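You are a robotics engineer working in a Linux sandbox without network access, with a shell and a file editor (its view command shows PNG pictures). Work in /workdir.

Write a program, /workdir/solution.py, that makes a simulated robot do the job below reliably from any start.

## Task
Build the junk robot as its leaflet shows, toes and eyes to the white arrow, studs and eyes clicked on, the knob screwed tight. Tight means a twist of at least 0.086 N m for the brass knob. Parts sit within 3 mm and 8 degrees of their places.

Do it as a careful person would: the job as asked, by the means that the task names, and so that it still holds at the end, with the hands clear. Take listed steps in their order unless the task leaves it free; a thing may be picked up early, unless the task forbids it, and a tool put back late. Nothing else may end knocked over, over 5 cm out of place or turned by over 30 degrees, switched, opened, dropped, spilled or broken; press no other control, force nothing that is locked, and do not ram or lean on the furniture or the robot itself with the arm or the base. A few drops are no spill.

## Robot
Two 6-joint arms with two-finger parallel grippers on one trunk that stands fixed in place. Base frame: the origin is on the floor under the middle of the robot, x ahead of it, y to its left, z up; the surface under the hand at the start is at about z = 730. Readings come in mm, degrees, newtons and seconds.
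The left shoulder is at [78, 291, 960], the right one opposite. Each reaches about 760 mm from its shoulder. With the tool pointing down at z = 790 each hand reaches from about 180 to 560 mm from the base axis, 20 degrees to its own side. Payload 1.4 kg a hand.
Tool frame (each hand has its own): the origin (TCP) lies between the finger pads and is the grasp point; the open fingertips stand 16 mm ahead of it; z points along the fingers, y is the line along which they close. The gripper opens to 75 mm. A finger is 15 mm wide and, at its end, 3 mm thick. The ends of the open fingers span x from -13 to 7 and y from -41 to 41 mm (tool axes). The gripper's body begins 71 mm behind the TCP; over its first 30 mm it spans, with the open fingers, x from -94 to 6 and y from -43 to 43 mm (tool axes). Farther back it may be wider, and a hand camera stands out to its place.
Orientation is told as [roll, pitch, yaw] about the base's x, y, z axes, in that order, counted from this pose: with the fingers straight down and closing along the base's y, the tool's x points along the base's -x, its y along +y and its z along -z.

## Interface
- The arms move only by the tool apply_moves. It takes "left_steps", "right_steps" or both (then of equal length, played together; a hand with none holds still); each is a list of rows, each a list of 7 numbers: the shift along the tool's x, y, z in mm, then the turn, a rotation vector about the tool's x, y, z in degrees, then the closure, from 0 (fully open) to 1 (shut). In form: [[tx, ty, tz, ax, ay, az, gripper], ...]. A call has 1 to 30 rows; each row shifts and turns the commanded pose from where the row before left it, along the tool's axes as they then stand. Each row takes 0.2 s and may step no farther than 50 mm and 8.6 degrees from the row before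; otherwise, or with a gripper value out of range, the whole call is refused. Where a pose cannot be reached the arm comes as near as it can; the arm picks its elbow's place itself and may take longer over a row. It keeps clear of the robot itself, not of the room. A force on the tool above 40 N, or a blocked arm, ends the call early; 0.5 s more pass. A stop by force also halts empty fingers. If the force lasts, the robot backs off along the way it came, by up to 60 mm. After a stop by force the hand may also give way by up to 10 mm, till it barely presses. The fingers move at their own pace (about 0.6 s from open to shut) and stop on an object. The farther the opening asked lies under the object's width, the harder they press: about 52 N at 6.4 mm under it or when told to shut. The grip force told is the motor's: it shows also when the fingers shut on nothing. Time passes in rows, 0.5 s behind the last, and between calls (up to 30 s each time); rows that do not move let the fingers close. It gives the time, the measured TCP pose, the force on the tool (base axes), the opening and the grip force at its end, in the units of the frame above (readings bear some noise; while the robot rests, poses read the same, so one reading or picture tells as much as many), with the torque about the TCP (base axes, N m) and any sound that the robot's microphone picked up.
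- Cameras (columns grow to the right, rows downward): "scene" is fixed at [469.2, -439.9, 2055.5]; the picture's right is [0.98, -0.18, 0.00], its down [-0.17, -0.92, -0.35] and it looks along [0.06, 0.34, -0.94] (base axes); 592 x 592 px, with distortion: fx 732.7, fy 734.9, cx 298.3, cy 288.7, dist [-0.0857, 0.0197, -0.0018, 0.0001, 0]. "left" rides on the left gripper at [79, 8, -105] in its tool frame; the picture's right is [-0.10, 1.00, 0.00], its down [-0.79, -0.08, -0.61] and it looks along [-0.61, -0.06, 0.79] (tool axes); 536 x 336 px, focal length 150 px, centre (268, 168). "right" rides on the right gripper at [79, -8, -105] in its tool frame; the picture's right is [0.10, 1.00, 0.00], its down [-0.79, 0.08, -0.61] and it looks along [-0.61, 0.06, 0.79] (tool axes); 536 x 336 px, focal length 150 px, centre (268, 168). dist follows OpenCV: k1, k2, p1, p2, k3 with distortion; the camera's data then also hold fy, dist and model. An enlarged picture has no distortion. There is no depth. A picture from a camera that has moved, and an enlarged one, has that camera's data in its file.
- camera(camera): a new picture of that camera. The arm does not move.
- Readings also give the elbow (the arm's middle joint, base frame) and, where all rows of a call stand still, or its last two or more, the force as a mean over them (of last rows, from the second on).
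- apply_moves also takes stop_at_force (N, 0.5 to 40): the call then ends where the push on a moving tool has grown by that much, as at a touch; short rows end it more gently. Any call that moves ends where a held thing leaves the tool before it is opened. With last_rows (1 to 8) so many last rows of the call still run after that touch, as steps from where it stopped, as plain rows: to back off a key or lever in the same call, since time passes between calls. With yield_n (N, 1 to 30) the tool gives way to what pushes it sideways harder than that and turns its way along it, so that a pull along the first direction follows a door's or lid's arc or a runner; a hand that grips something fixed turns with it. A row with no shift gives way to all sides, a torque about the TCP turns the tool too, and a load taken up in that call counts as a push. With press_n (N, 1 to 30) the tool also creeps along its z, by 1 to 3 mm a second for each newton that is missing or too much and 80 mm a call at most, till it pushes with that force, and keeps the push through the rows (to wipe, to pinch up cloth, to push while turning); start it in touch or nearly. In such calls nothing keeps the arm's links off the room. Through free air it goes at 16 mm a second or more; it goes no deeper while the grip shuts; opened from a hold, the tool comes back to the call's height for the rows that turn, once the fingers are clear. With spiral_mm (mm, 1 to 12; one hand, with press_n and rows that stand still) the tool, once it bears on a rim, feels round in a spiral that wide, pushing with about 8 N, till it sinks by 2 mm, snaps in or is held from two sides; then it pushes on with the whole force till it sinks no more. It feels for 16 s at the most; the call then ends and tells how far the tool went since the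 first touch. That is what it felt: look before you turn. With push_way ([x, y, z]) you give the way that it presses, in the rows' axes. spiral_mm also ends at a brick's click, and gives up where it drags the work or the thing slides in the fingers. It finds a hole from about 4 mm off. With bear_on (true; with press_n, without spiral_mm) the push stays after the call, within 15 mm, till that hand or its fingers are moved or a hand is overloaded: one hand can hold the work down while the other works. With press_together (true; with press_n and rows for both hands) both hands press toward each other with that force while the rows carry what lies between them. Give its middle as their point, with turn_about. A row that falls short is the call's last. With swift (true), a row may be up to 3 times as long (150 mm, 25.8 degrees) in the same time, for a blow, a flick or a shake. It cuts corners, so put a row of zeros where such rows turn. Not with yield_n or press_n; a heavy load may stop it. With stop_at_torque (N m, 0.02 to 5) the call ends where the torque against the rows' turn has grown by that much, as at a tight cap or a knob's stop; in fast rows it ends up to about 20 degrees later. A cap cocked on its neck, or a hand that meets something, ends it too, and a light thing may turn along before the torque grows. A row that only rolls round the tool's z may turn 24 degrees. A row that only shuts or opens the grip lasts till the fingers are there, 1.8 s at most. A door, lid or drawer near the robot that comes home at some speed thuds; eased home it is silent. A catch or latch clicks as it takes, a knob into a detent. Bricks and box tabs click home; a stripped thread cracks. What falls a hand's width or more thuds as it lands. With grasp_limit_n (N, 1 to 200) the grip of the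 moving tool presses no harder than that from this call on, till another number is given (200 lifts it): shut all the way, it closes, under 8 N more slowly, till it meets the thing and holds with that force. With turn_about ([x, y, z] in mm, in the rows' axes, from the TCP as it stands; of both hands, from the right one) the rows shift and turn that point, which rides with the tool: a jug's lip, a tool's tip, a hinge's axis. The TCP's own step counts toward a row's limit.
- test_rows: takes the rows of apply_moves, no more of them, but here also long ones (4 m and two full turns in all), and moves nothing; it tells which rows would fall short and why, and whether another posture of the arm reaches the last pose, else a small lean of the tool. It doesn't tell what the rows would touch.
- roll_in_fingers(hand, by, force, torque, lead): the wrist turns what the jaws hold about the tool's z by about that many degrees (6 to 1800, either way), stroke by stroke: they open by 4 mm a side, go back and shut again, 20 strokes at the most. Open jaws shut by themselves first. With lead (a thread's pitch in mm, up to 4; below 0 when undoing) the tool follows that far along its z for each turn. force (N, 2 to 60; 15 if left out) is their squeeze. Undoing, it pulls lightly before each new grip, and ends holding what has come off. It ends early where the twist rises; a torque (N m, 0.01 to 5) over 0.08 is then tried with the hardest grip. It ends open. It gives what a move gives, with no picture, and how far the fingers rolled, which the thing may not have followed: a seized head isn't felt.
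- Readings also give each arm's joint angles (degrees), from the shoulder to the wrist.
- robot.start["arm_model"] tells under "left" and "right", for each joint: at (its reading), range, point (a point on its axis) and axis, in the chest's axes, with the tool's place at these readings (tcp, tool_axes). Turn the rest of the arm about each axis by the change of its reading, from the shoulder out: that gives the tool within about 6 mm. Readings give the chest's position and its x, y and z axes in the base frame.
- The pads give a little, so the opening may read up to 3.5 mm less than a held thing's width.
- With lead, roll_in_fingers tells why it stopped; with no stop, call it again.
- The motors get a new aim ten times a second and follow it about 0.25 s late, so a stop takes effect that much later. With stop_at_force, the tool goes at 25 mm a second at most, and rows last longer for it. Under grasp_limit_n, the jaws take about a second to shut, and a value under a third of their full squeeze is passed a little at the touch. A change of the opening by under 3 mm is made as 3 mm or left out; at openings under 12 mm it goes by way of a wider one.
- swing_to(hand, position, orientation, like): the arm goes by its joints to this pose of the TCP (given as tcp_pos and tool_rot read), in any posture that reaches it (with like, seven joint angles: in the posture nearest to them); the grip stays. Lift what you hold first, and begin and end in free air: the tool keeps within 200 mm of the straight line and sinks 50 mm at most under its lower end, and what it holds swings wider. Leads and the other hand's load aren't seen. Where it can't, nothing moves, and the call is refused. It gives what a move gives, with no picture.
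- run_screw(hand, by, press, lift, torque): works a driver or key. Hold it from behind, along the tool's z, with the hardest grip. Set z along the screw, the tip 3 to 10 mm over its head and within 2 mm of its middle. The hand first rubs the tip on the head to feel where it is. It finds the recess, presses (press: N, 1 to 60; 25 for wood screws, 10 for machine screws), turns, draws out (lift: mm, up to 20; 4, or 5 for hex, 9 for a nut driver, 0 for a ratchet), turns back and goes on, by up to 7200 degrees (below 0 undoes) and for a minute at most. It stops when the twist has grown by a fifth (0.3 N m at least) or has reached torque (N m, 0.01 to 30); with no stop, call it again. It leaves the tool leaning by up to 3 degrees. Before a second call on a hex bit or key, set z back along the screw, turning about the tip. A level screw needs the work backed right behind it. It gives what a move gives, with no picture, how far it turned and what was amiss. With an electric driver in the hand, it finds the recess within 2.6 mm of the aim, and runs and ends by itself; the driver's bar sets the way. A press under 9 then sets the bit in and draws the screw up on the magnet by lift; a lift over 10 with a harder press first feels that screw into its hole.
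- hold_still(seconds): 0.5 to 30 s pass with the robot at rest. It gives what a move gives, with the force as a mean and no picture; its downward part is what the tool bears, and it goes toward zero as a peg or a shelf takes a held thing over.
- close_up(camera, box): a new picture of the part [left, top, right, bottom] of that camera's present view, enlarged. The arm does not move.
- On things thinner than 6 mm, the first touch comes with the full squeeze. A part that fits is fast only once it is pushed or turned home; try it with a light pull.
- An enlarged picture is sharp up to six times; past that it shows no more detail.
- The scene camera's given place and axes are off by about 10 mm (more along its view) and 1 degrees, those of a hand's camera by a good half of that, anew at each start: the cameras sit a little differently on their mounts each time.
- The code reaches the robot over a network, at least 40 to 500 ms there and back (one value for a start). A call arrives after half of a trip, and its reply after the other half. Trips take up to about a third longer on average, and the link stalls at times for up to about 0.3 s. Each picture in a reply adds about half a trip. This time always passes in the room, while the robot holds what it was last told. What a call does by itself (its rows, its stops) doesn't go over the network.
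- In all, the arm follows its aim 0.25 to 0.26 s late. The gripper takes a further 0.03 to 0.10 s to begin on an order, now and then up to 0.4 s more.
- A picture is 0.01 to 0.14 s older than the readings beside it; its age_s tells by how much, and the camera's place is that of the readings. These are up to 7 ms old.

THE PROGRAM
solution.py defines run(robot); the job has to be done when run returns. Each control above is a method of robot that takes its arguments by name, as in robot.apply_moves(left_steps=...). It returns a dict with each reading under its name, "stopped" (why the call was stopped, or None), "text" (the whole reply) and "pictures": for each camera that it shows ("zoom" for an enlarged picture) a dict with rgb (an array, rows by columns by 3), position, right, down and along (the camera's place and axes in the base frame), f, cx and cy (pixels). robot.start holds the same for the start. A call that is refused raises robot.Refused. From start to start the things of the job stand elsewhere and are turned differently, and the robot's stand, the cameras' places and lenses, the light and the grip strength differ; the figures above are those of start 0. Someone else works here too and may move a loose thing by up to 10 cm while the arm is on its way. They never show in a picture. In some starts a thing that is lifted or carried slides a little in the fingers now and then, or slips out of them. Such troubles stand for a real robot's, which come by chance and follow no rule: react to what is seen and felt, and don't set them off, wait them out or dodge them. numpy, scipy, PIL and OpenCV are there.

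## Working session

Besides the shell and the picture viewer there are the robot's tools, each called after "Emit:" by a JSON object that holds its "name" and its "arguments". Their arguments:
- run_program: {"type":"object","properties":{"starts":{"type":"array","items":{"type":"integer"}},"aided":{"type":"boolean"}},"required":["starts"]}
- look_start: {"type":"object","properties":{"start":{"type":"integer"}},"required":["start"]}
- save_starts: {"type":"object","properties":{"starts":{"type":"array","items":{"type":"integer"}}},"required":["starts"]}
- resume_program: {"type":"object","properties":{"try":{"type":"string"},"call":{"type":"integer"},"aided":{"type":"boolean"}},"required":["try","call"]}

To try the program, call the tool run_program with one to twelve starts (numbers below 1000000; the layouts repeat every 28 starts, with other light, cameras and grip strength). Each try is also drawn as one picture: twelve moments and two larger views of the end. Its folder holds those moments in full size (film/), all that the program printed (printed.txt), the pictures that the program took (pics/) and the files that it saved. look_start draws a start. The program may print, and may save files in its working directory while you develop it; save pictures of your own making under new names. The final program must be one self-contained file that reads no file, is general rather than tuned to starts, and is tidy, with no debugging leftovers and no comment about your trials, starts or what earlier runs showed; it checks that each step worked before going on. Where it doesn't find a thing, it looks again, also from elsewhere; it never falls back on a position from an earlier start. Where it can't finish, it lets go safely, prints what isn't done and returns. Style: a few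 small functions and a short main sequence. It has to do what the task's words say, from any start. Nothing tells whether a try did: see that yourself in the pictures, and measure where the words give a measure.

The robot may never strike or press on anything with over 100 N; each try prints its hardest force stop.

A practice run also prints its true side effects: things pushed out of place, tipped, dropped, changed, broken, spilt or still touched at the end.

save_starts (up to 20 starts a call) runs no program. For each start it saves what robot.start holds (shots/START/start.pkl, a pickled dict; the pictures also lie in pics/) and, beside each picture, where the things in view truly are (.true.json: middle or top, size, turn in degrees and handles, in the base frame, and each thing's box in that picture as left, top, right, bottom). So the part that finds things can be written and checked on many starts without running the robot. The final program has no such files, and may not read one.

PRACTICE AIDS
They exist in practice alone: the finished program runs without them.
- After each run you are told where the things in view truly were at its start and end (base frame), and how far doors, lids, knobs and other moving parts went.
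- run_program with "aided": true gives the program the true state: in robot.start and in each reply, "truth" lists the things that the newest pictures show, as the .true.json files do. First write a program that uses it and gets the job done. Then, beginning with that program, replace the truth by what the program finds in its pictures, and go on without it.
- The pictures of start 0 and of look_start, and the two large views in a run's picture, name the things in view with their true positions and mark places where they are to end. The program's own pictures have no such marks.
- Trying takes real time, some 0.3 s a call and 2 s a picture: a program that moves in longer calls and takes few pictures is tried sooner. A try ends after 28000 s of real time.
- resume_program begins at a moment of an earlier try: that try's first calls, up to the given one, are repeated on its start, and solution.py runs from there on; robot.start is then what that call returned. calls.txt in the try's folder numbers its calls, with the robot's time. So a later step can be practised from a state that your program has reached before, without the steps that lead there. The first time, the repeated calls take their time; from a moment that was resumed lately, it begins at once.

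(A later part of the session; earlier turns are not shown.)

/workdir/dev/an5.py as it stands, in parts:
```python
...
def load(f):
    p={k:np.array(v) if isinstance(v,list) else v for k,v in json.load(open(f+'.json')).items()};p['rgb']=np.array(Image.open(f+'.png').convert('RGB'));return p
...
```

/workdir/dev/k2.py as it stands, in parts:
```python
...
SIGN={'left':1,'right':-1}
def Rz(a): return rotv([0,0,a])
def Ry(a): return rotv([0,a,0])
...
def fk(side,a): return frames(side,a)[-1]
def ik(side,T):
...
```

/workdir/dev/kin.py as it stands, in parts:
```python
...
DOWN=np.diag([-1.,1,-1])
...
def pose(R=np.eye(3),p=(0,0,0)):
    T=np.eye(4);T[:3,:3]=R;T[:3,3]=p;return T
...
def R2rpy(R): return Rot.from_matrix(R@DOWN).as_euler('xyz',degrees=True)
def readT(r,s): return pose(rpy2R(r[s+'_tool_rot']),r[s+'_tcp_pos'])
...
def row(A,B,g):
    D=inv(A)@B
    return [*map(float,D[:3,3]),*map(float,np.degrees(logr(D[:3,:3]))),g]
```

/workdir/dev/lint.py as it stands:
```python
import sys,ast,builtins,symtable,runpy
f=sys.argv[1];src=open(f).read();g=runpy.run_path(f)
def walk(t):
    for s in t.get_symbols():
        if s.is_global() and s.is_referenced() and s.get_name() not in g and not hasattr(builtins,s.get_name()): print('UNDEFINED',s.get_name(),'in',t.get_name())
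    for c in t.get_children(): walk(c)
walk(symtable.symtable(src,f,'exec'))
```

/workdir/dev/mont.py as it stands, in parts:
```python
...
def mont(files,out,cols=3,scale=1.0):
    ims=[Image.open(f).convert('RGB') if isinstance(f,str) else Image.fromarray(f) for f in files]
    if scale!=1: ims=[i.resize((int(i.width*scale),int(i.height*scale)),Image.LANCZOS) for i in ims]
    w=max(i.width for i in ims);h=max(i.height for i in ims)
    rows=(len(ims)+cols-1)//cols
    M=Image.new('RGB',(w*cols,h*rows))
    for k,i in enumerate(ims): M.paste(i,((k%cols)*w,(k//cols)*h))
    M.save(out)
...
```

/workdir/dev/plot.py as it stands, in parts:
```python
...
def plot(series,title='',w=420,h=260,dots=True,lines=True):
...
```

View /workdir/start0/pics/000_scene.png

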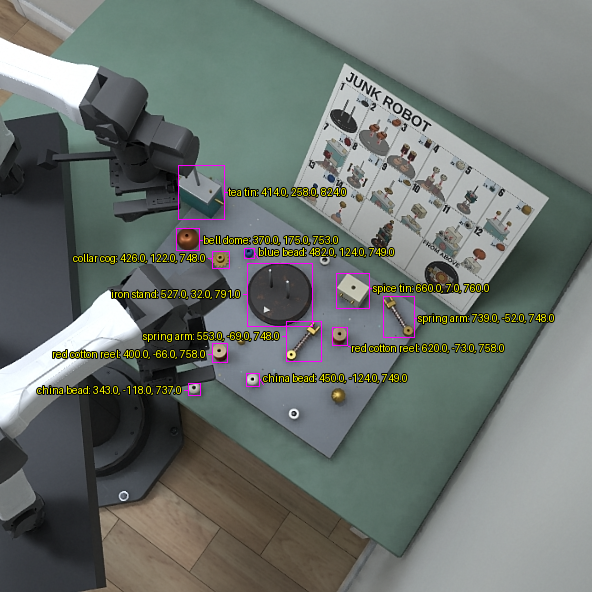

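```bash
cd /workdir; cat dev/an3.py dev/an4.py dev/an5.py dev/mont.py dev/rough.py; ls runs/008_start4/pics | head -80 | tr '\n' ' '; ls runs/001_start0/pics
```

```text
import pickle,time
from fit0 import *; from mont import mont
np.set_printoptions(precision=2,suppress=True,linewidth=150)
STAND=Shape([('iron',lathe([(62,0),(62,8),(56,12)])),('iron',lathe([(56,11.8),(56,12.1)])),('white',np.array([[x,y,z] for x,y in((-7,-40),(7,-40),(0,-50)) for z in(12,12.3)]))]+[('steel',lathe([(3,11),(3,96),(1.9,98)],(x,0,0))) for x in(-19,19)])
ims=[];out={}
for k in (0,1,4,7,9,12):
    L=pickle.load(open(f'../runs/006_start{k}/log.pkl','rb'))
    tr={t['name']:t for t in L['start']['truth']}
    R=Rz(np.radians(tr['spice tin']['yaw']))
    cam=Body(None,camT(L['scene']));T0=cam.T.copy()
    board=Body(BOARD,pose(R,np.array(tr['spice tin']['centre'])-R@[112,111.5,18]))
    stand=Body(STAND,pose(Rz(np.radians(tr['iron stand']['yaw'])),np.array(tr['iron stand']['centre'])-[0,0,49]))
    V=[View(p,cam) for p,T in L['tiles']]
    t=time.time();c=cam.T[:3,3].copy()
    print(k,np.array(fit(V,[board],[(cam,c,[7,7,15,.015,.015,.015])],reach=(150,40,10,3))[::2]),time.time()-t)
    T1=stand.T.copy()
    print(np.array(fit(V,[stand],[(stand,stand.T[:3,3],[4,4,.01,1e-4,1e-4,.03])],reach=(30,8,3))[::2]),(inv(board.T)@stand.T)[:3,3]-(inv(board.T)@T1)[:3,3],cam.T[:3,3]-T0[:3,3],np.degrees(logr(cam.T[:3,:3]@T0[:3,:3].T)))
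    res=[]
    for s,a,r,z in L['hand']:
        hc=Body(None,camT(z));v=View(z,hc)
        q=fit([v],[board,stand],[(hc,hc.T[:3,3].copy(),[7,7,7,.04,.04,.04])],reach=(60,25,8,3))
        res.append((s,a,readT(r,s),camT(z),hc.T,q))
        if k==4 and len(res)%6==0: ims.append(draw(v,[board,stand]))
        if k==4 and s=='left': print(s,np.degrees(a).round(),np.array(q[::2]),(hc.T@inv(camT(z))@readT(r,s))[:3,3]-r[s+'_tcp_pos'],np.degrees(logr(readT(r,s)[:3,:3].T@hc.T[:3,:3]@camT(z)[:3,:3].T@readT(r,s)[:3,:3])))
    out[k]=res
pickle.dump(out,open('../tmp/cal.pkl','wb'))
mont(ims,'../tmp/a.png',3)
import pickle
from k2 import *
np.set_printoptions(precision=2,suppress=True,linewidth=190)
D=pickle.load(open('../tmp/cal.pkl','rb'))
AX=[2,1,1,1,2,0]
def feats(s,a,prev):
    F=frames(s,a);p=F[-1][:3,3]
    A=np.array([F[j][:3,AX[j]] for j in range(6)]);P=np.array([F[j][:3,3] for j in range(6)])
    J=np.vstack([np.cross(A,p-P).T,A.T])*np.pi/180
    ms=[(1,1.2,(P[1]+P[2])/2),(2,1.0,(P[2]+P[3])/2),(3,.45,(P[3]+P[4])/2),(4,.4,(F[4]@[30,0,0,1])[:3]),(5,.8,(F[6]@[-35,0,-80,1])[:3])]
    tau=np.array([sum(A[j]@np.cross(c-P[j],[0,0,-9.81e-3*m]) for k,m,c in ms if k>=j) for j in range(6)])
    def tw(T,c=None):
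        R=T[:3,:3];return np.block([[R,np.cross(R.T,p-T[:3,3]).T*np.pi/180],[0*R,R*np.pi/180]])
    a0=a-np.radians([-35*SIGN[s],10,20,40,0,0])
    return dict(off=(J,2),mount=(tw(F[-1]@pose(np.eye(3),[79,0,-105])),[3,3,3,.5,.5,.5]),base=(tw(pose(np.eye(3),P[0])),[1,1,.3,.02,.02,.3]),grav=(J*tau,[1,.2,.2,1,1,2]),
      back=(J*np.sign(a-prev),.5),gsign=(J*np.tanh(tau/[1,.3,.3,.1,.1,.02]),.5),gain=(J*a0,2),sin=(np.hstack([J*np.sin(a),J*np.cos(a)]),1.5),sin2=(np.hstack([J*np.sin(2*a),J*np.cos(2*a)]),1),
      geo=(np.hstack([tw(F[j]) for j in range(6)]),[1,1,1,.5,.5,.5]*6))
for use in (['off'],['off','grav'],['off','grav','back'],['off','grav','gsign'],['off','grav','gain'],['off','grav','sin'],['off','grav','geo'],['off','grav','back','gsign'],['off','grav','back','gsign','gain'],['off','grav','back','gsign','sin'],['off','grav','back','gsign','geo'],['off','grav','back','gsign','sin','sin2','geo']):
    use=use+['mount','base'];E=[]
    for k,res in D.items():
        for side in SIGN:
            prev=np.radians([75*SIGN[side],-10,15,70,0,0]);H=[];Y=[];W=[]
            for s,ac,T,C0,C,q in res:
                if s!=side: continue
                a=ik(s,T);f=feats(s,a,prev);prev=a
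                if q[0]<.45: continue
                G=C@inv(C0)@T;Y.append(np.r_[G[:3,3]-T[:3,3],logr(G[:3,:3]@T[:3,:3].T)]);H.append(np.hstack([f[u][0] for u in use]))
            sig=np.concatenate([np.broadcast_to(f[u][1],f[u][0].shape[1]) for u in use])
            H=np.array(H);Y=np.array(Y);w0=1/np.r_[[.7]*3,[.003]*3];w=np.ones(len(Y))
            for it in range(10):
                A=(H*w0[:,None]*w[:,None,None]).reshape(-1,len(sig));x=np.linalg.solve(A.T@A+np.diag(1/sig**2),A.T@(Y*w0*w[:,None]).ravel())
                e=Y-H@x;n=np.linalg.norm(e*w0,axis=1);w=1/np.sqrt(1+(n/np.median(n)/2)**4)
            E.append(e)
            if use[:-2]==['off','grav','back','gsign'] and k<8: print(k,side,len(Y),x[:6],x[7:12],x[12:18],x[19:24],x[24:30])
    E=np.vstack(E);print(use[:-2],np.median(abs(E),0)*1.48*[1,1,1,57,57,57])
import pickle,json
from fit0 import *; from mont import mont
from PIL import Image
def load(f):
    p={k:np.array(v) if isinstance(v,list) else v for k,v in json.load(open(f+'.json')).items()};p['rgb']=np.array(Image.open(f+'.png').convert('RGB'));return p
def grid(p,C,o,ex,ey,xr,yr,s,step=10,gain=1):
    X,Y=np.meshgrid(np.arange(*xr,1/s),np.arange(*yr,1/s));uv=(proj(p,o+X[...,None]*ex+Y[...,None]*ey,C)-.5).astype(np.float32)
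    O=np.clip(cv2.remap(p['rgb'],uv,None,cv2.INTER_CUBIC)*float(gain),0,255).astype(np.uint8);Q=O.copy()
    for x in range(xr[0],xr[1],step): cv2.line(Q,(int((x-xr[0])*s),0),(int((x-xr[0])*s),9999),(255,255,0))
    for y in range(yr[0],yr[1],step): cv2.line(Q,(0,int((y-yr[0])*s)),(9999,int((y-yr[0])*s)),(255,255,0))
    O=(O*.7+Q*.3).astype(np.uint8)
    for x in range(xr[0],xr[1],step): cv2.putText(O,str(x),(int((x-xr[0])*s),10),0,.35,(255,0,0))
    for y in range(yr[0],yr[1],step): cv2.putText(O,str(y),(0,int((y-yr[0])*s)),0,.35,(255,0,0))
    return O
if __name__=='__main__':
    P=[load(f'../runs/008_start4/pics/{n:03}_zoom') for n in (9,14,20,26,10,21)]
    C=camT(P[0]);p=np.array([540,0,1000.]);d=unit(p-C[:3,3]);z=unit(np.cross(np.cross(d,[1,-.6,0]),d))
    C=twist(C,C[:3,3].copy(),np.r_[-6.19,-9.15,4.48,np.radians([.72,-.43,.18])])
    e=np.cross(d,z)
    mont([grid(P[0],C,p,z,-e,(-100,30),(-60,50),6,gain=1.5),grid(P[2],C,p,z,e,(-100,30),(-90,20),6,gain=1.5),grid(P[4],C,p,z,-e,(-280,40),(-100,100),2.4,20,1.5),grid(P[5],C,p,z,e,(-280,40),(-120,120),2.4,20,1.5)],'../tmp/a.png',2)
import sys
from PIL import Image
def mont(files,out,cols=3,scale=1.0):
    ims=[Image.open(f).convert('RGB') if isinstance(f,str) else Image.fromarray(f) for f in files]
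    if scale!=1: ims=[i.resize((int(i.width*scale),int(i.height*scale)),Image.LANCZOS) for i in ims]
    w=max(i.width for i in ims);h=max(i.height for i in ims)
    rows=(len(ims)+cols-1)//cols
    M=Image.new('RGB',(w*cols,h*rows))
    for k,i in enumerate(ims): M.paste(i,((k%cols)*w,(k//cols)*h))
    M.save(out)
if __name__=='__main__':
    mont(sys.argv[4:],sys.argv[1],int(sys.argv[2]),float(sys.argv[3]))
import pickle
from k2 import *
from scipy.optimize import least_squares
D=pickle.load(open('../tmp/cal.pkl','rb'));out={}
for k,res in D.items():
  for side in SIGN:
    R=[r for r in res if r[0]==side and r[5][0]>.45];Ms=np.array([inv(r[2])@r[3] for r in R]);M0=Ms[0]
    def f(x):
        M=M0@pose(rotv(x[9:]),x[6:9]);e=[]
        for s,ac,T,C0,C,q in R:
            P=fk(s,ik(s,T)+x[:6])@M;e+=[*(P[:3,3]-C[:3,3]),*logr(P[:3,:3]@C[:3,:3].T)*250]
        return np.r_[e,x[:6]*30,x[6:9]/5,x[9:]*100]
    x=least_squares(f,np.zeros(12),loss='cauchy',f_scale=2).x;out[k,side]=(x[:6],M0@pose(rotv(x[9:]),x[6:9]))
    print(k,side,np.degrees(x[:6]).round(1),x[6:9].round(1),np.degrees(x[9:]).round(1),out[k,side][1][:3,3].round(1),Ms[:,:3,3].std(0).round(2))
pickle.dump(out,open('../tmp/rough.pkl','wb'))
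000_left.json 000_left.png 000_right.json 000_right.png 000_scene.json 000_scene.png 009_zoom.json 009_zoom.png 010_zoom.json 010_zoom.png 011_zoom.json 011_zoom.png 014_zoom.json 014_zoom.png 015_zoom.json 015_zoom.png 016_zoom.json 016_zoom.png 020_zoom.json 020_zoom.png 021_zoom.json 021_zoom.png 022_zoom.json 022_zoom.png 026_zoom.json 026_zoom.png 027_zoom.json 027_zoom.png 028_zoom.json 028_zoom.png 034_zoom.json 034_zoom.png 043_zoom.json 043_zoom.png 051_zoom.json 051_zoom.png 060_zoom.json 060_zoom.png 068_zoom.json 068_zoom.png 080_zoom.json 080_zoom.png 089_zoom.json 089_zoom.png 097_zoom.json 097_zoom.png 106_zoom.json 106_zoom.png 114_zoom.json 114_zoom.png 000_left.json
000_left.png
000_right.json
000_right.png
000_scene.json
000_scene.png
001_zoom.json
001_zoom.png
002_zoom.json
002_zoom.png
003_zoom.json
003_zoom.png
004_zoom.json
004_zoom.png
005_zoom.json
005_zoom.png
006_zoom.json
006_zoom.png
007_zoom.json
007_zoom.png
008_zoom.json
008_zoom.png
009_zoom.json
009_zoom.png
010_zoom.json
010_zoom.png
011_zoom.json
011_zoom.png
012_zoom.json
012_zoom.png
```

```bash
cd /workdir; python3 dev/mont.py tmp/a.png 4 0.6 runs/001_start0/pics/0{01,02,03,04,05,06,07,08,09,10,11,12}_zoom.png; python3 dev/mont.py tmp/b.png 3 1 runs/008_start4/pics/{034,043,051,060,068,080,089,097,106,114}_zoom.png
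```

```text
(no output)
```

View /workdir/tmp/a.png

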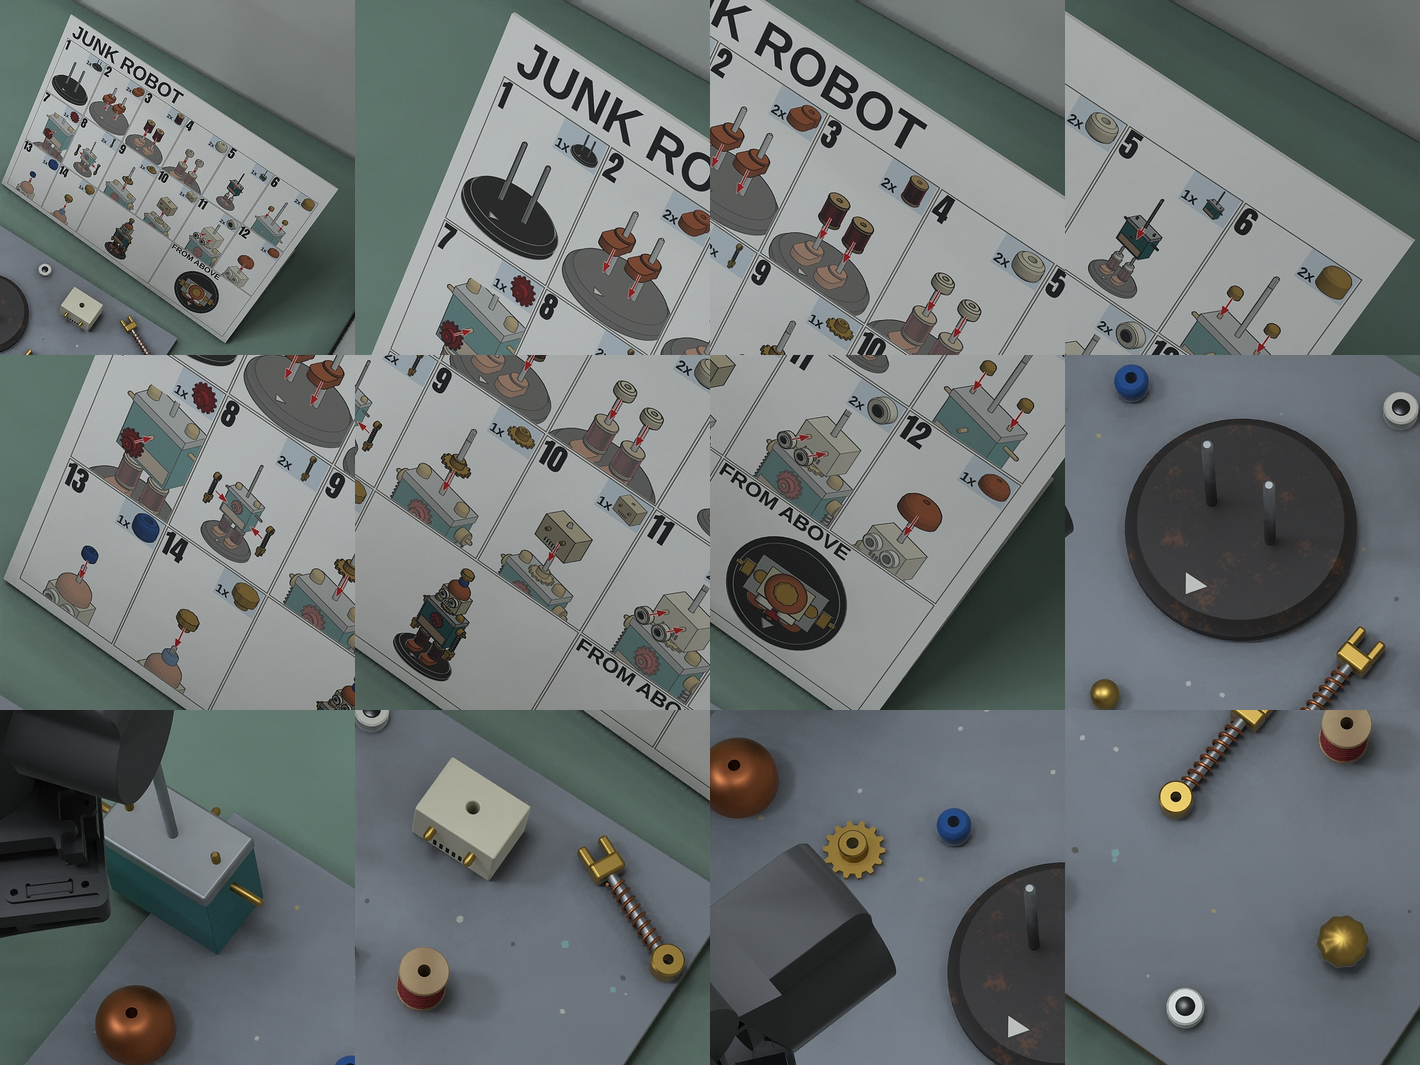

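View /workdir/tmp/b.png

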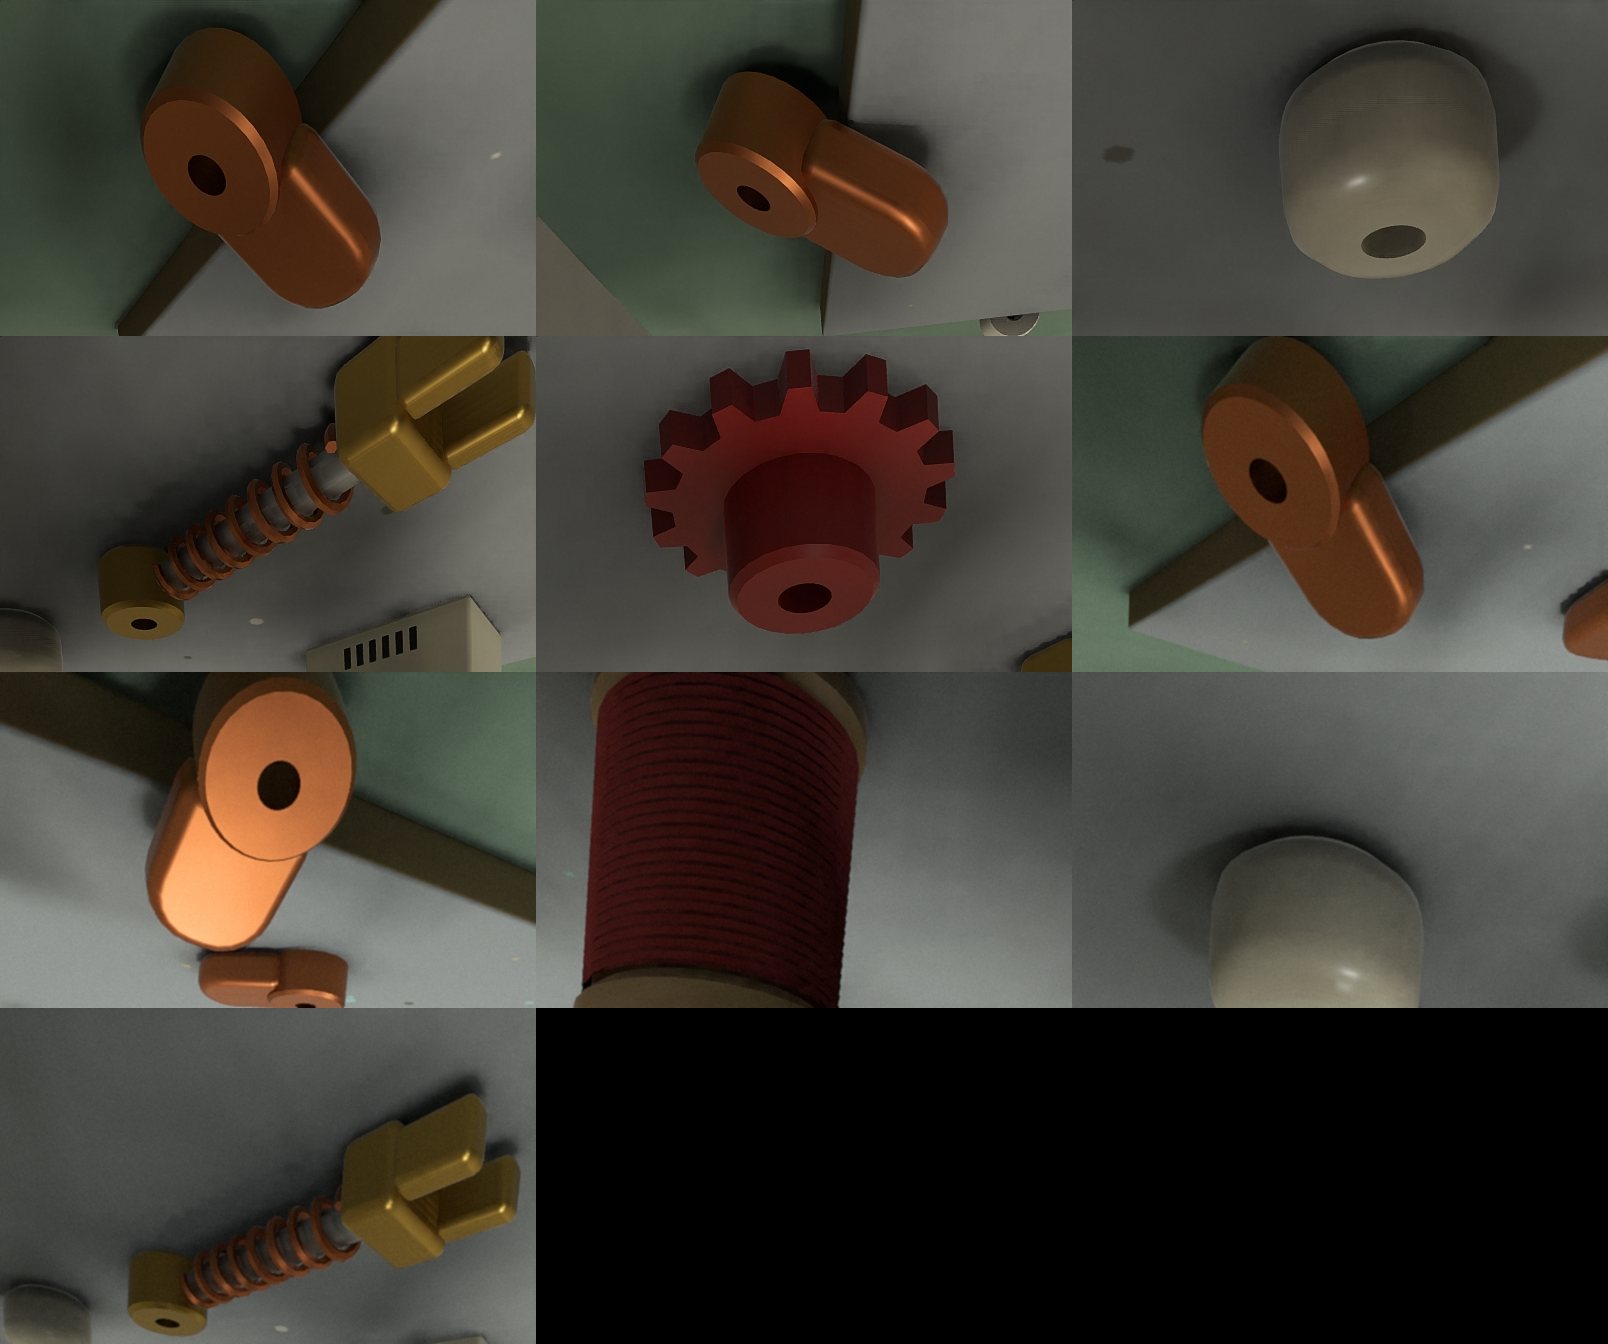

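```bash
cd /workdir/dev; cat > an8.py <<'E'
import pickle
from fit0 import *; from mont import mont
cal=pickle.load(open('../tmp/rough.pkl','rb'))
ims=[]
for k in (4,):
    L=pickle.load(open(f'../runs/006_start{k}/log.pkl','rb'))
    for s,g,p in L['fing']:
        print(s,g,p['f'],p['cx'],p['cy'])
        if s=='left': ims.append(np.clip(255*(p['rgb']/255.)**.6,0,255).astype(np.uint8))
mont(ims,'../tmp/a.png',3)
E
python3 an8.py
```

```text
left 75.0 500.7 268.0 94.3
left 53.0 500.7 268.0 94.3
left 30.1 500.7 268.0 94.3
left 15.0 500.7 268.0 94.3
left 0.0 500.7 268.0 94.3
right 75.0 500.7 268.0 94.3
right 53.0 500.7 268.0 94.3
right 30.1 500.7 268.0 94.3
right 15.0 500.7 268.0 94.3
right 0.0 500.7 268.0 94.3
```

View /workdir/tmp/a.png

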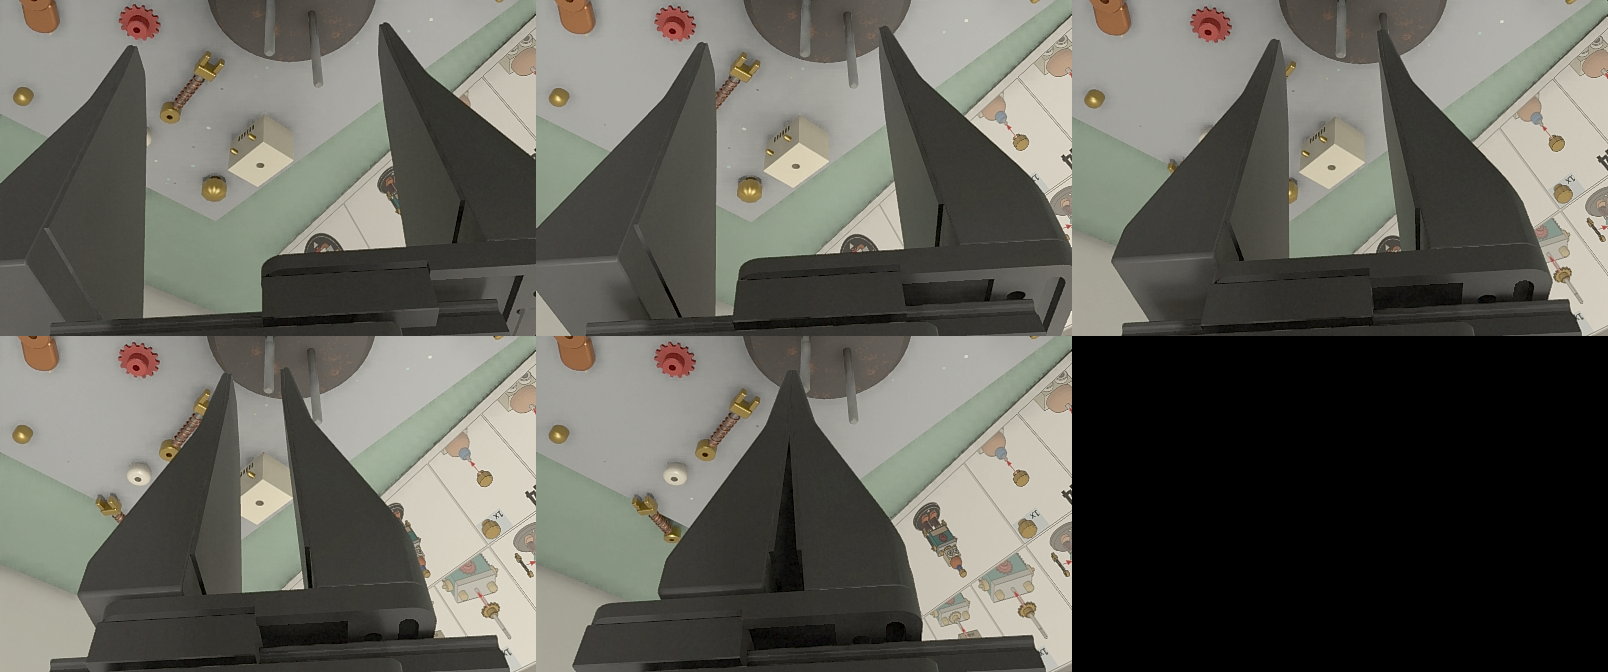

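```bash
cd /workdir; cat > solution.py <<'E'
import sys,pickle; sys.path.insert(0,'/workdir/dev')
from k2 import *
def run(robot):
    S=('left','right'); st=robot.start; rng=np.random.default_rng(0); A={}
    for s in S:
        A[s]=ik(s,readT(st,s)); T=fk(s,A[s]); robot.swing_to(hand=s,position=T[:3,3].tolist(),orientation=R2rpy(T[:3,:3]).tolist())
    def play(P):
        rows={}
        for s in P:
            Q=[A[s]]+list(P[s]);rows[s+'_steps']=[row(fk(s,a),fk(s,b),0) for a,b in zip(Q,Q[1:])];A[s]=Q[-1]
        r=robot.apply_moves(**rows)
        if r['stopped']: print(r['stopped'])
        return {s:ik(s,readT(r,s)) for s in S}
    H={s:ik(s,pose(Rz(-.3*SIGN[s])@Ry(-.45)@DOWN,[500,160*SIGN[s],950])) for s in S}
    q=play({s:np.linspace(A[s],H[s],15)[1:] for s in S})
    D=np.radians([.45,1.3,.8,.9,.85,.7]);out={'edge':[],'pulse':[],'rep':[],'H':H}
    for k in range(8):
        g=(-1)**k;q=play({s:np.linspace(A[s],H[s]+g*(D+.02)*[1,1,-1,1,1,1],6)[1:] for s in S});out['edge'].append((g,dict(A),q))
    sag={s:np.mean([a[s]-q[s] for g,a,q in out['edge']],0) for s in S}
    for k in range(150):
        n=1+k%2;amp=D*rng.uniform(.8,3.0 if n==1 else 2.0,6)*np.where(q['left']-H['left']+rng.normal(0,.01,6)>0,-1,1)
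        am={s:abs(amp)*np.where(q[s]-H[s]+rng.normal(0,.01,6)>0,-1,1)*np.array([[1,1,0,0,0,1],[0,0,1,0,1,0],[0,0,0,1,1,0]])[k%3] for s in S}
        q2=play({s:[q[s]+sag[s]]+[q[s]+sag[s]+am[s]]*n+[q[s]+sag[s]] for s in S});out['pulse'].append((n,am,q,q2));q=q2
    for d in ([0,0,-1],[1,0,0],[.5,.86,0]):
        for n in (4,10):
            res=[]
            for k in range(8):
                P={}
                for s in S:
                    T=fk(s,H[s]);T[:3,3]-=25*np.array(d);b=ik(s,T);sg=np.sign(H[s]-b)
                    P[s]=[*np.linspace(A[s],b-sg*D,4)[1:],b-sg*D,*np.linspace(b+sg*D,H[s]+sg*D,n+1)]
                res.append(play(P))
            out['rep'].append((d,n,res))
    pickle.dump(out,open('log.pkl','wb'))
E
cd dev; python3 lint.py ../solution.py; cat plot.py
```

```text
import numpy as np, cv2
COL=[(200,0,0),(0,140,0),(0,0,220),(200,140,0),(160,0,160),(0,150,150),(0,0,0)]
def plot(series,title='',w=420,h=260,dots=True,lines=True):
    im=np.full((h,w,3),255,np.uint8)
    X=np.concatenate([np.asarray(s[0],float) for s in series]);Y=np.concatenate([np.asarray(s[1],float) for s in series])
    x0,x1,y0,y1=X.min(),X.max()+1e-9,Y.min(),Y.max()+1e-9
    f=lambda x,y:(int(40+(x-x0)/(x1-x0)*(w-50)),int(h-20-(y-y0)/(y1-y0)*(h-40)))
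    for t in np.linspace(y0,y1,5):
        cv2.line(im,f(x0,t),f(x1,t),(225,225,225));cv2.putText(im,'%.3g'%t,(0,f(x0,t)[1]+4),0,.35,(0,0,0))
    for t in np.linspace(x0,x1,5): cv2.putText(im,'%.3g'%t,(f(t,y0)[0]-14,h-4),0,.35,(0,0,0))
    for k,(x,y) in enumerate(series):
        P=[f(a,b) for a,b in zip(x,y)]
        if lines:
            for a,b in zip(P,P[1:]): cv2.line(im,a,b,COL[k%7],1,cv2.LINE_AA)
        if dots:
            for a in P: cv2.circle(im,a,2,COL[k%7],-1)
    cv2.putText(im,title,(45,12),0,.45,(0,0,0))
    return im
```

Emit:
{"name": "run_program", "arguments": {"starts": [0,4], "aided": true}}

```text
start 0: the program ran to its end; ended at 370 s after 209 calls; force stops 0; side effects: none; picture: runs/010_start0/film.png
truly, at the start (base frame, mm): iron stand middle [527.0, 32.0, 791.0], turned -45.0 degrees; copper shoe middle [354.0, 74.0, 748.0], turned 114.0 degrees; red cotton reel middle [620.0, -73.0, 758.0], turned -46.0 degrees; china bead middle [343.0, -118.0, 737.0], turned -143.0 degrees; copper shoe middle [319.0, -8.0, 748.0], turned -26.0 degrees; red cotton reel middle [400.0, -66.0, 758.0], turned 38.0 degrees; china bead middle [450.0, -124.0, 749.0], turned -87.0 degrees; tea tin middle [414.0, 258.0, 824.0], turned 136.0 degrees; spring arm middle [553.0, -69.0, 748.0], turned 131.0 degrees; spring arm middle [739.0, -52.0, 748.0], turned -161.0 degrees; red cog middle [395.0, 45.0, 748.0], turned 138.0 degrees; collar cog middle [426.0, 122.0, 748.0], turned -45.0 degrees; spice tin middle [660.0, 7.0, 760.0], turned -45.0 degrees; bell dome middle [370.0, 175.0, 753.0], turned -45.0 degrees; blue bead middle [482.0, 124.0, 749.0], turned -31.0 degrees; shoulder stud middle [269.0, 78.0, 748.0], turned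 -45.0 degrees
truly, at the end (base frame, mm): iron stand middle [527.0, 32.0, 791.0], turned -45.0 degrees; copper shoe middle [354.0, 74.0, 748.0], turned 114.0 degrees; red cotton reel middle [620.0, -73.0, 758.0], turned -46.0 degrees; china bead middle [343.0, -118.0, 737.0], turned -143.0 degrees; copper shoe middle [319.0, -8.0, 748.0], turned -26.0 degrees; red cotton reel middle [400.0, -66.0, 758.0], turned 38.0 degrees; china bead middle [450.0, -124.0, 749.0], turned -87.0 degrees; tea tin middle [414.0, 258.0, 824.0], turned 136.0 degrees; spring arm middle [553.0, -69.0, 748.0], turned 131.0 degrees; spring arm middle [739.0, -52.0, 748.0], turned -161.0 degrees; red cog middle [395.0, 45.0, 748.0], turned 138.0 degrees; collar cog middle [426.0, 122.0, 748.0], turned -45.0 degrees; spice tin middle [660.0, 7.0, 760.0], turned -45.0 degrees; bell dome middle [370.0, 175.0, 753.0], turned -45.0 degrees; blue bead middle [482.0, 124.0, 749.0], turned -31.0 degrees; shoulder stud middle [269.0, 78.0, 748.0], turned -45.0 degrees

start 4: the program ran to its end; ended at 366 s after 209 calls; force stops 0; side effects: none; picture: runs/010_start4/film.png
truly, at the start (base frame, mm): iron stand middle [437.0, 185.0, 791.0], turned -132.0 degrees; copper shoe middle [416.0, -75.0, 747.0], turned 129.0 degrees; red cotton reel middle [262.0, 177.0, 758.0], turned -144.0 degrees; china bead middle [355.0, 119.0, 749.0], turned 2.0 degrees; copper shoe middle [437.0, -5.0, 748.0], turned 80.0 degrees; red cotton reel middle [294.0, 75.0, 758.0], turned -126.0 degrees; china bead middle [578.0, 39.0, 749.0], turned -60.0 degrees; tea tin middle [382.0, 351.0, 824.0], turned -45.0 degrees; spring arm middle [649.0, 3.0, 744.0], turned -82.0 degrees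; spring arm middle [525.0, 94.0, 748.0], turned -130.0 degrees; red cog middle [459.0, 66.0, 748.0], turned -134.0 degrees; collar cog middle [356.0, 264.0, 748.0], turned -45.0 degrees; spice tin middle [589.0, 148.0, 760.0], turned -45.0 degrees; bell dome middle [299.0, 316.0, 753.0], turned -45.0 degrees; blue bead middle [268.0, 243.0, 749.0], turned -134.0 degrees; shoulder stud middle [198.0, 219.0, 748.0], turned -45.0 degrees
truly, at the end (base frame, mm): iron stand middle [437.0, 185.0, 791.0], turned -132.0 degrees; copper shoe middle [416.0, -75.0, 747.0], turned 129.0 degrees; red cotton reel middle [262.0, 177.0, 758.0], turned -144.0 degrees; china bead middle [355.0, 119.0, 749.0], turned 2.0 degrees; copper shoe middle [437.0, -5.0, 748.0], turned 80.0 degrees; red cotton reel middle [294.0, 75.0, 758.0], turned -126.0 degrees; china bead middle [578.0, 39.0, 749.0], turned -60.0 degrees; tea tin middle [382.0, 351.0, 824.0], turned -45.0 degrees; spring arm middle [649.0, 3.0, 744.0], turned -82.0 degrees; spring arm middle [525.0, 94.0, 748.0], turned -130.0 degrees; red cog middle [459.0, 66.0, 748.0], turned -134.0 degrees; collar cog middle [356.0, 264.0, 748.0], turned -45.0 degrees; spice tin middle [589.0, 148.0, 760.0], turned -45.0 degrees; bell dome middle [299.0, 316.0, 753.0], turned -45.0 degrees; blue bead middle [268.0, 243.0, 749.0], turned -134.0 degrees; shoulder stud middle [198.0, 219.0, 748.0], turned -45.0 degrees
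```

```bash
cd /workdir/dev; cat > an9.py <<'E'
import pickle
from k2 import *; from plot import plot; from mont import mont
np.set_printoptions(precision=2,suppress=True,linewidth=170)
ims=[]
for k in (0,4):
    L=pickle.load(open(f'../runs/010_start{k}/log.pkl','rb'))
    for s in SIGN:
        E=np.degrees([a[s]-q[s] for g,a,q in L['edge']]);print(k,s,'D',abs(E[::2].mean(0)-E[1::2].mean(0))/2,'sag',E.mean(0),'sd',(E[::2].std(0)+E[1::2].std(0))/2)
        for d,n,res in L['rep']:
            P=np.array([fk(s,r[s])[:3,3] for r in res])-fk(s,L['H'][s])[:3,3]
            if s=='left':print('  ',d,n,P.mean(0),P.std(0))
    for j in range(6):
        ser=[]
        for s in SIGN:
          for n0 in (1,2):
            X=np.degrees([(am[s][j],q2[s][j]-q[s][j]) for n,am,q,q2 in L['pulse'] if n==n0])
            ser.append((X[:,0],X[:,1].clip(-.8,.8)))
        ims.append(plot(ser,f'{k} j{j+1}',lines=False))
mont(ims,'../tmp/a.png',3)
E
python3 an9.py
```

```text
0 left D [0.28 1.62 1.27 1.29 0.96 0.75] sag [-0.06 -0.17 -0.17 -0.19  0.01  0.02] sd [0.06 0.19 0.28 0.2  0.11 0.1 ]
   [0, 0, -1] 4 [-2.39 -0.66  2.89] [0.59 0.28 1.18]
   [0, 0, -1] 10 [-0.36 -1.37  3.3 ] [0.68 0.12 1.95]
   [1, 0, 0] 4 [ 1.29  1.84 -1.42] [0.46 0.72 0.31]
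   [1, 0, 0] 10 [ 0.49  2.69 -1.3 ] [0.5  0.53 0.39]
   [0.5, 0.86, 0] 4 [ 0.22  4.59 -2.62] [1.25 0.45 1.45]
   [0.5, 0.86, 0] 10 [ 0.99  2.89 -2.42] [0.46 0.23 0.57]
0 right D [0.32 1.63 1.31 1.05 1.08 0.88] sag [-0.02 -0.12 -0.31 -0.03 -0.05 -0.03] sd [0.06 0.17 0.28 0.23 0.11 0.08]
4 left D [0.3  1.58 1.55 1.14 0.78 0.72] sag [-0.02  0.07 -0.7   0.26  0.03  0.01] sd [0.12 0.12 0.2  0.14 0.08 0.17]
   [0, 0, -1] 4 [-1.58 -0.65  2.24] [0.77 0.43 1.66]
   [0, 0, -1] 10 [ 1.34 -0.56  3.75] [0.55 0.23 1.28]
   [1, 0, 0] 4 [ 0.27  2.68 -3.71] [0.58 0.66 0.38]
   [1, 0, 0] 10 [-0.85  3.19 -2.96] [0.45 0.74 0.41]
   [0.5, 0.86, 0] 4 [-0.88  4.5  -3.85] [0.73 0.7  0.97]
   [0.5, 0.86, 0] 10 [-0.95  3.28 -3.75] [0.73 1.06 0.56]
4 right D [0.37 1.36 1.03 1.13 0.92 0.72] sag [ 0.08  0.08 -0.36 -0.08 -0.02  0.04] sd [0.17 0.19 0.29 0.12 0.11 0.17]
```

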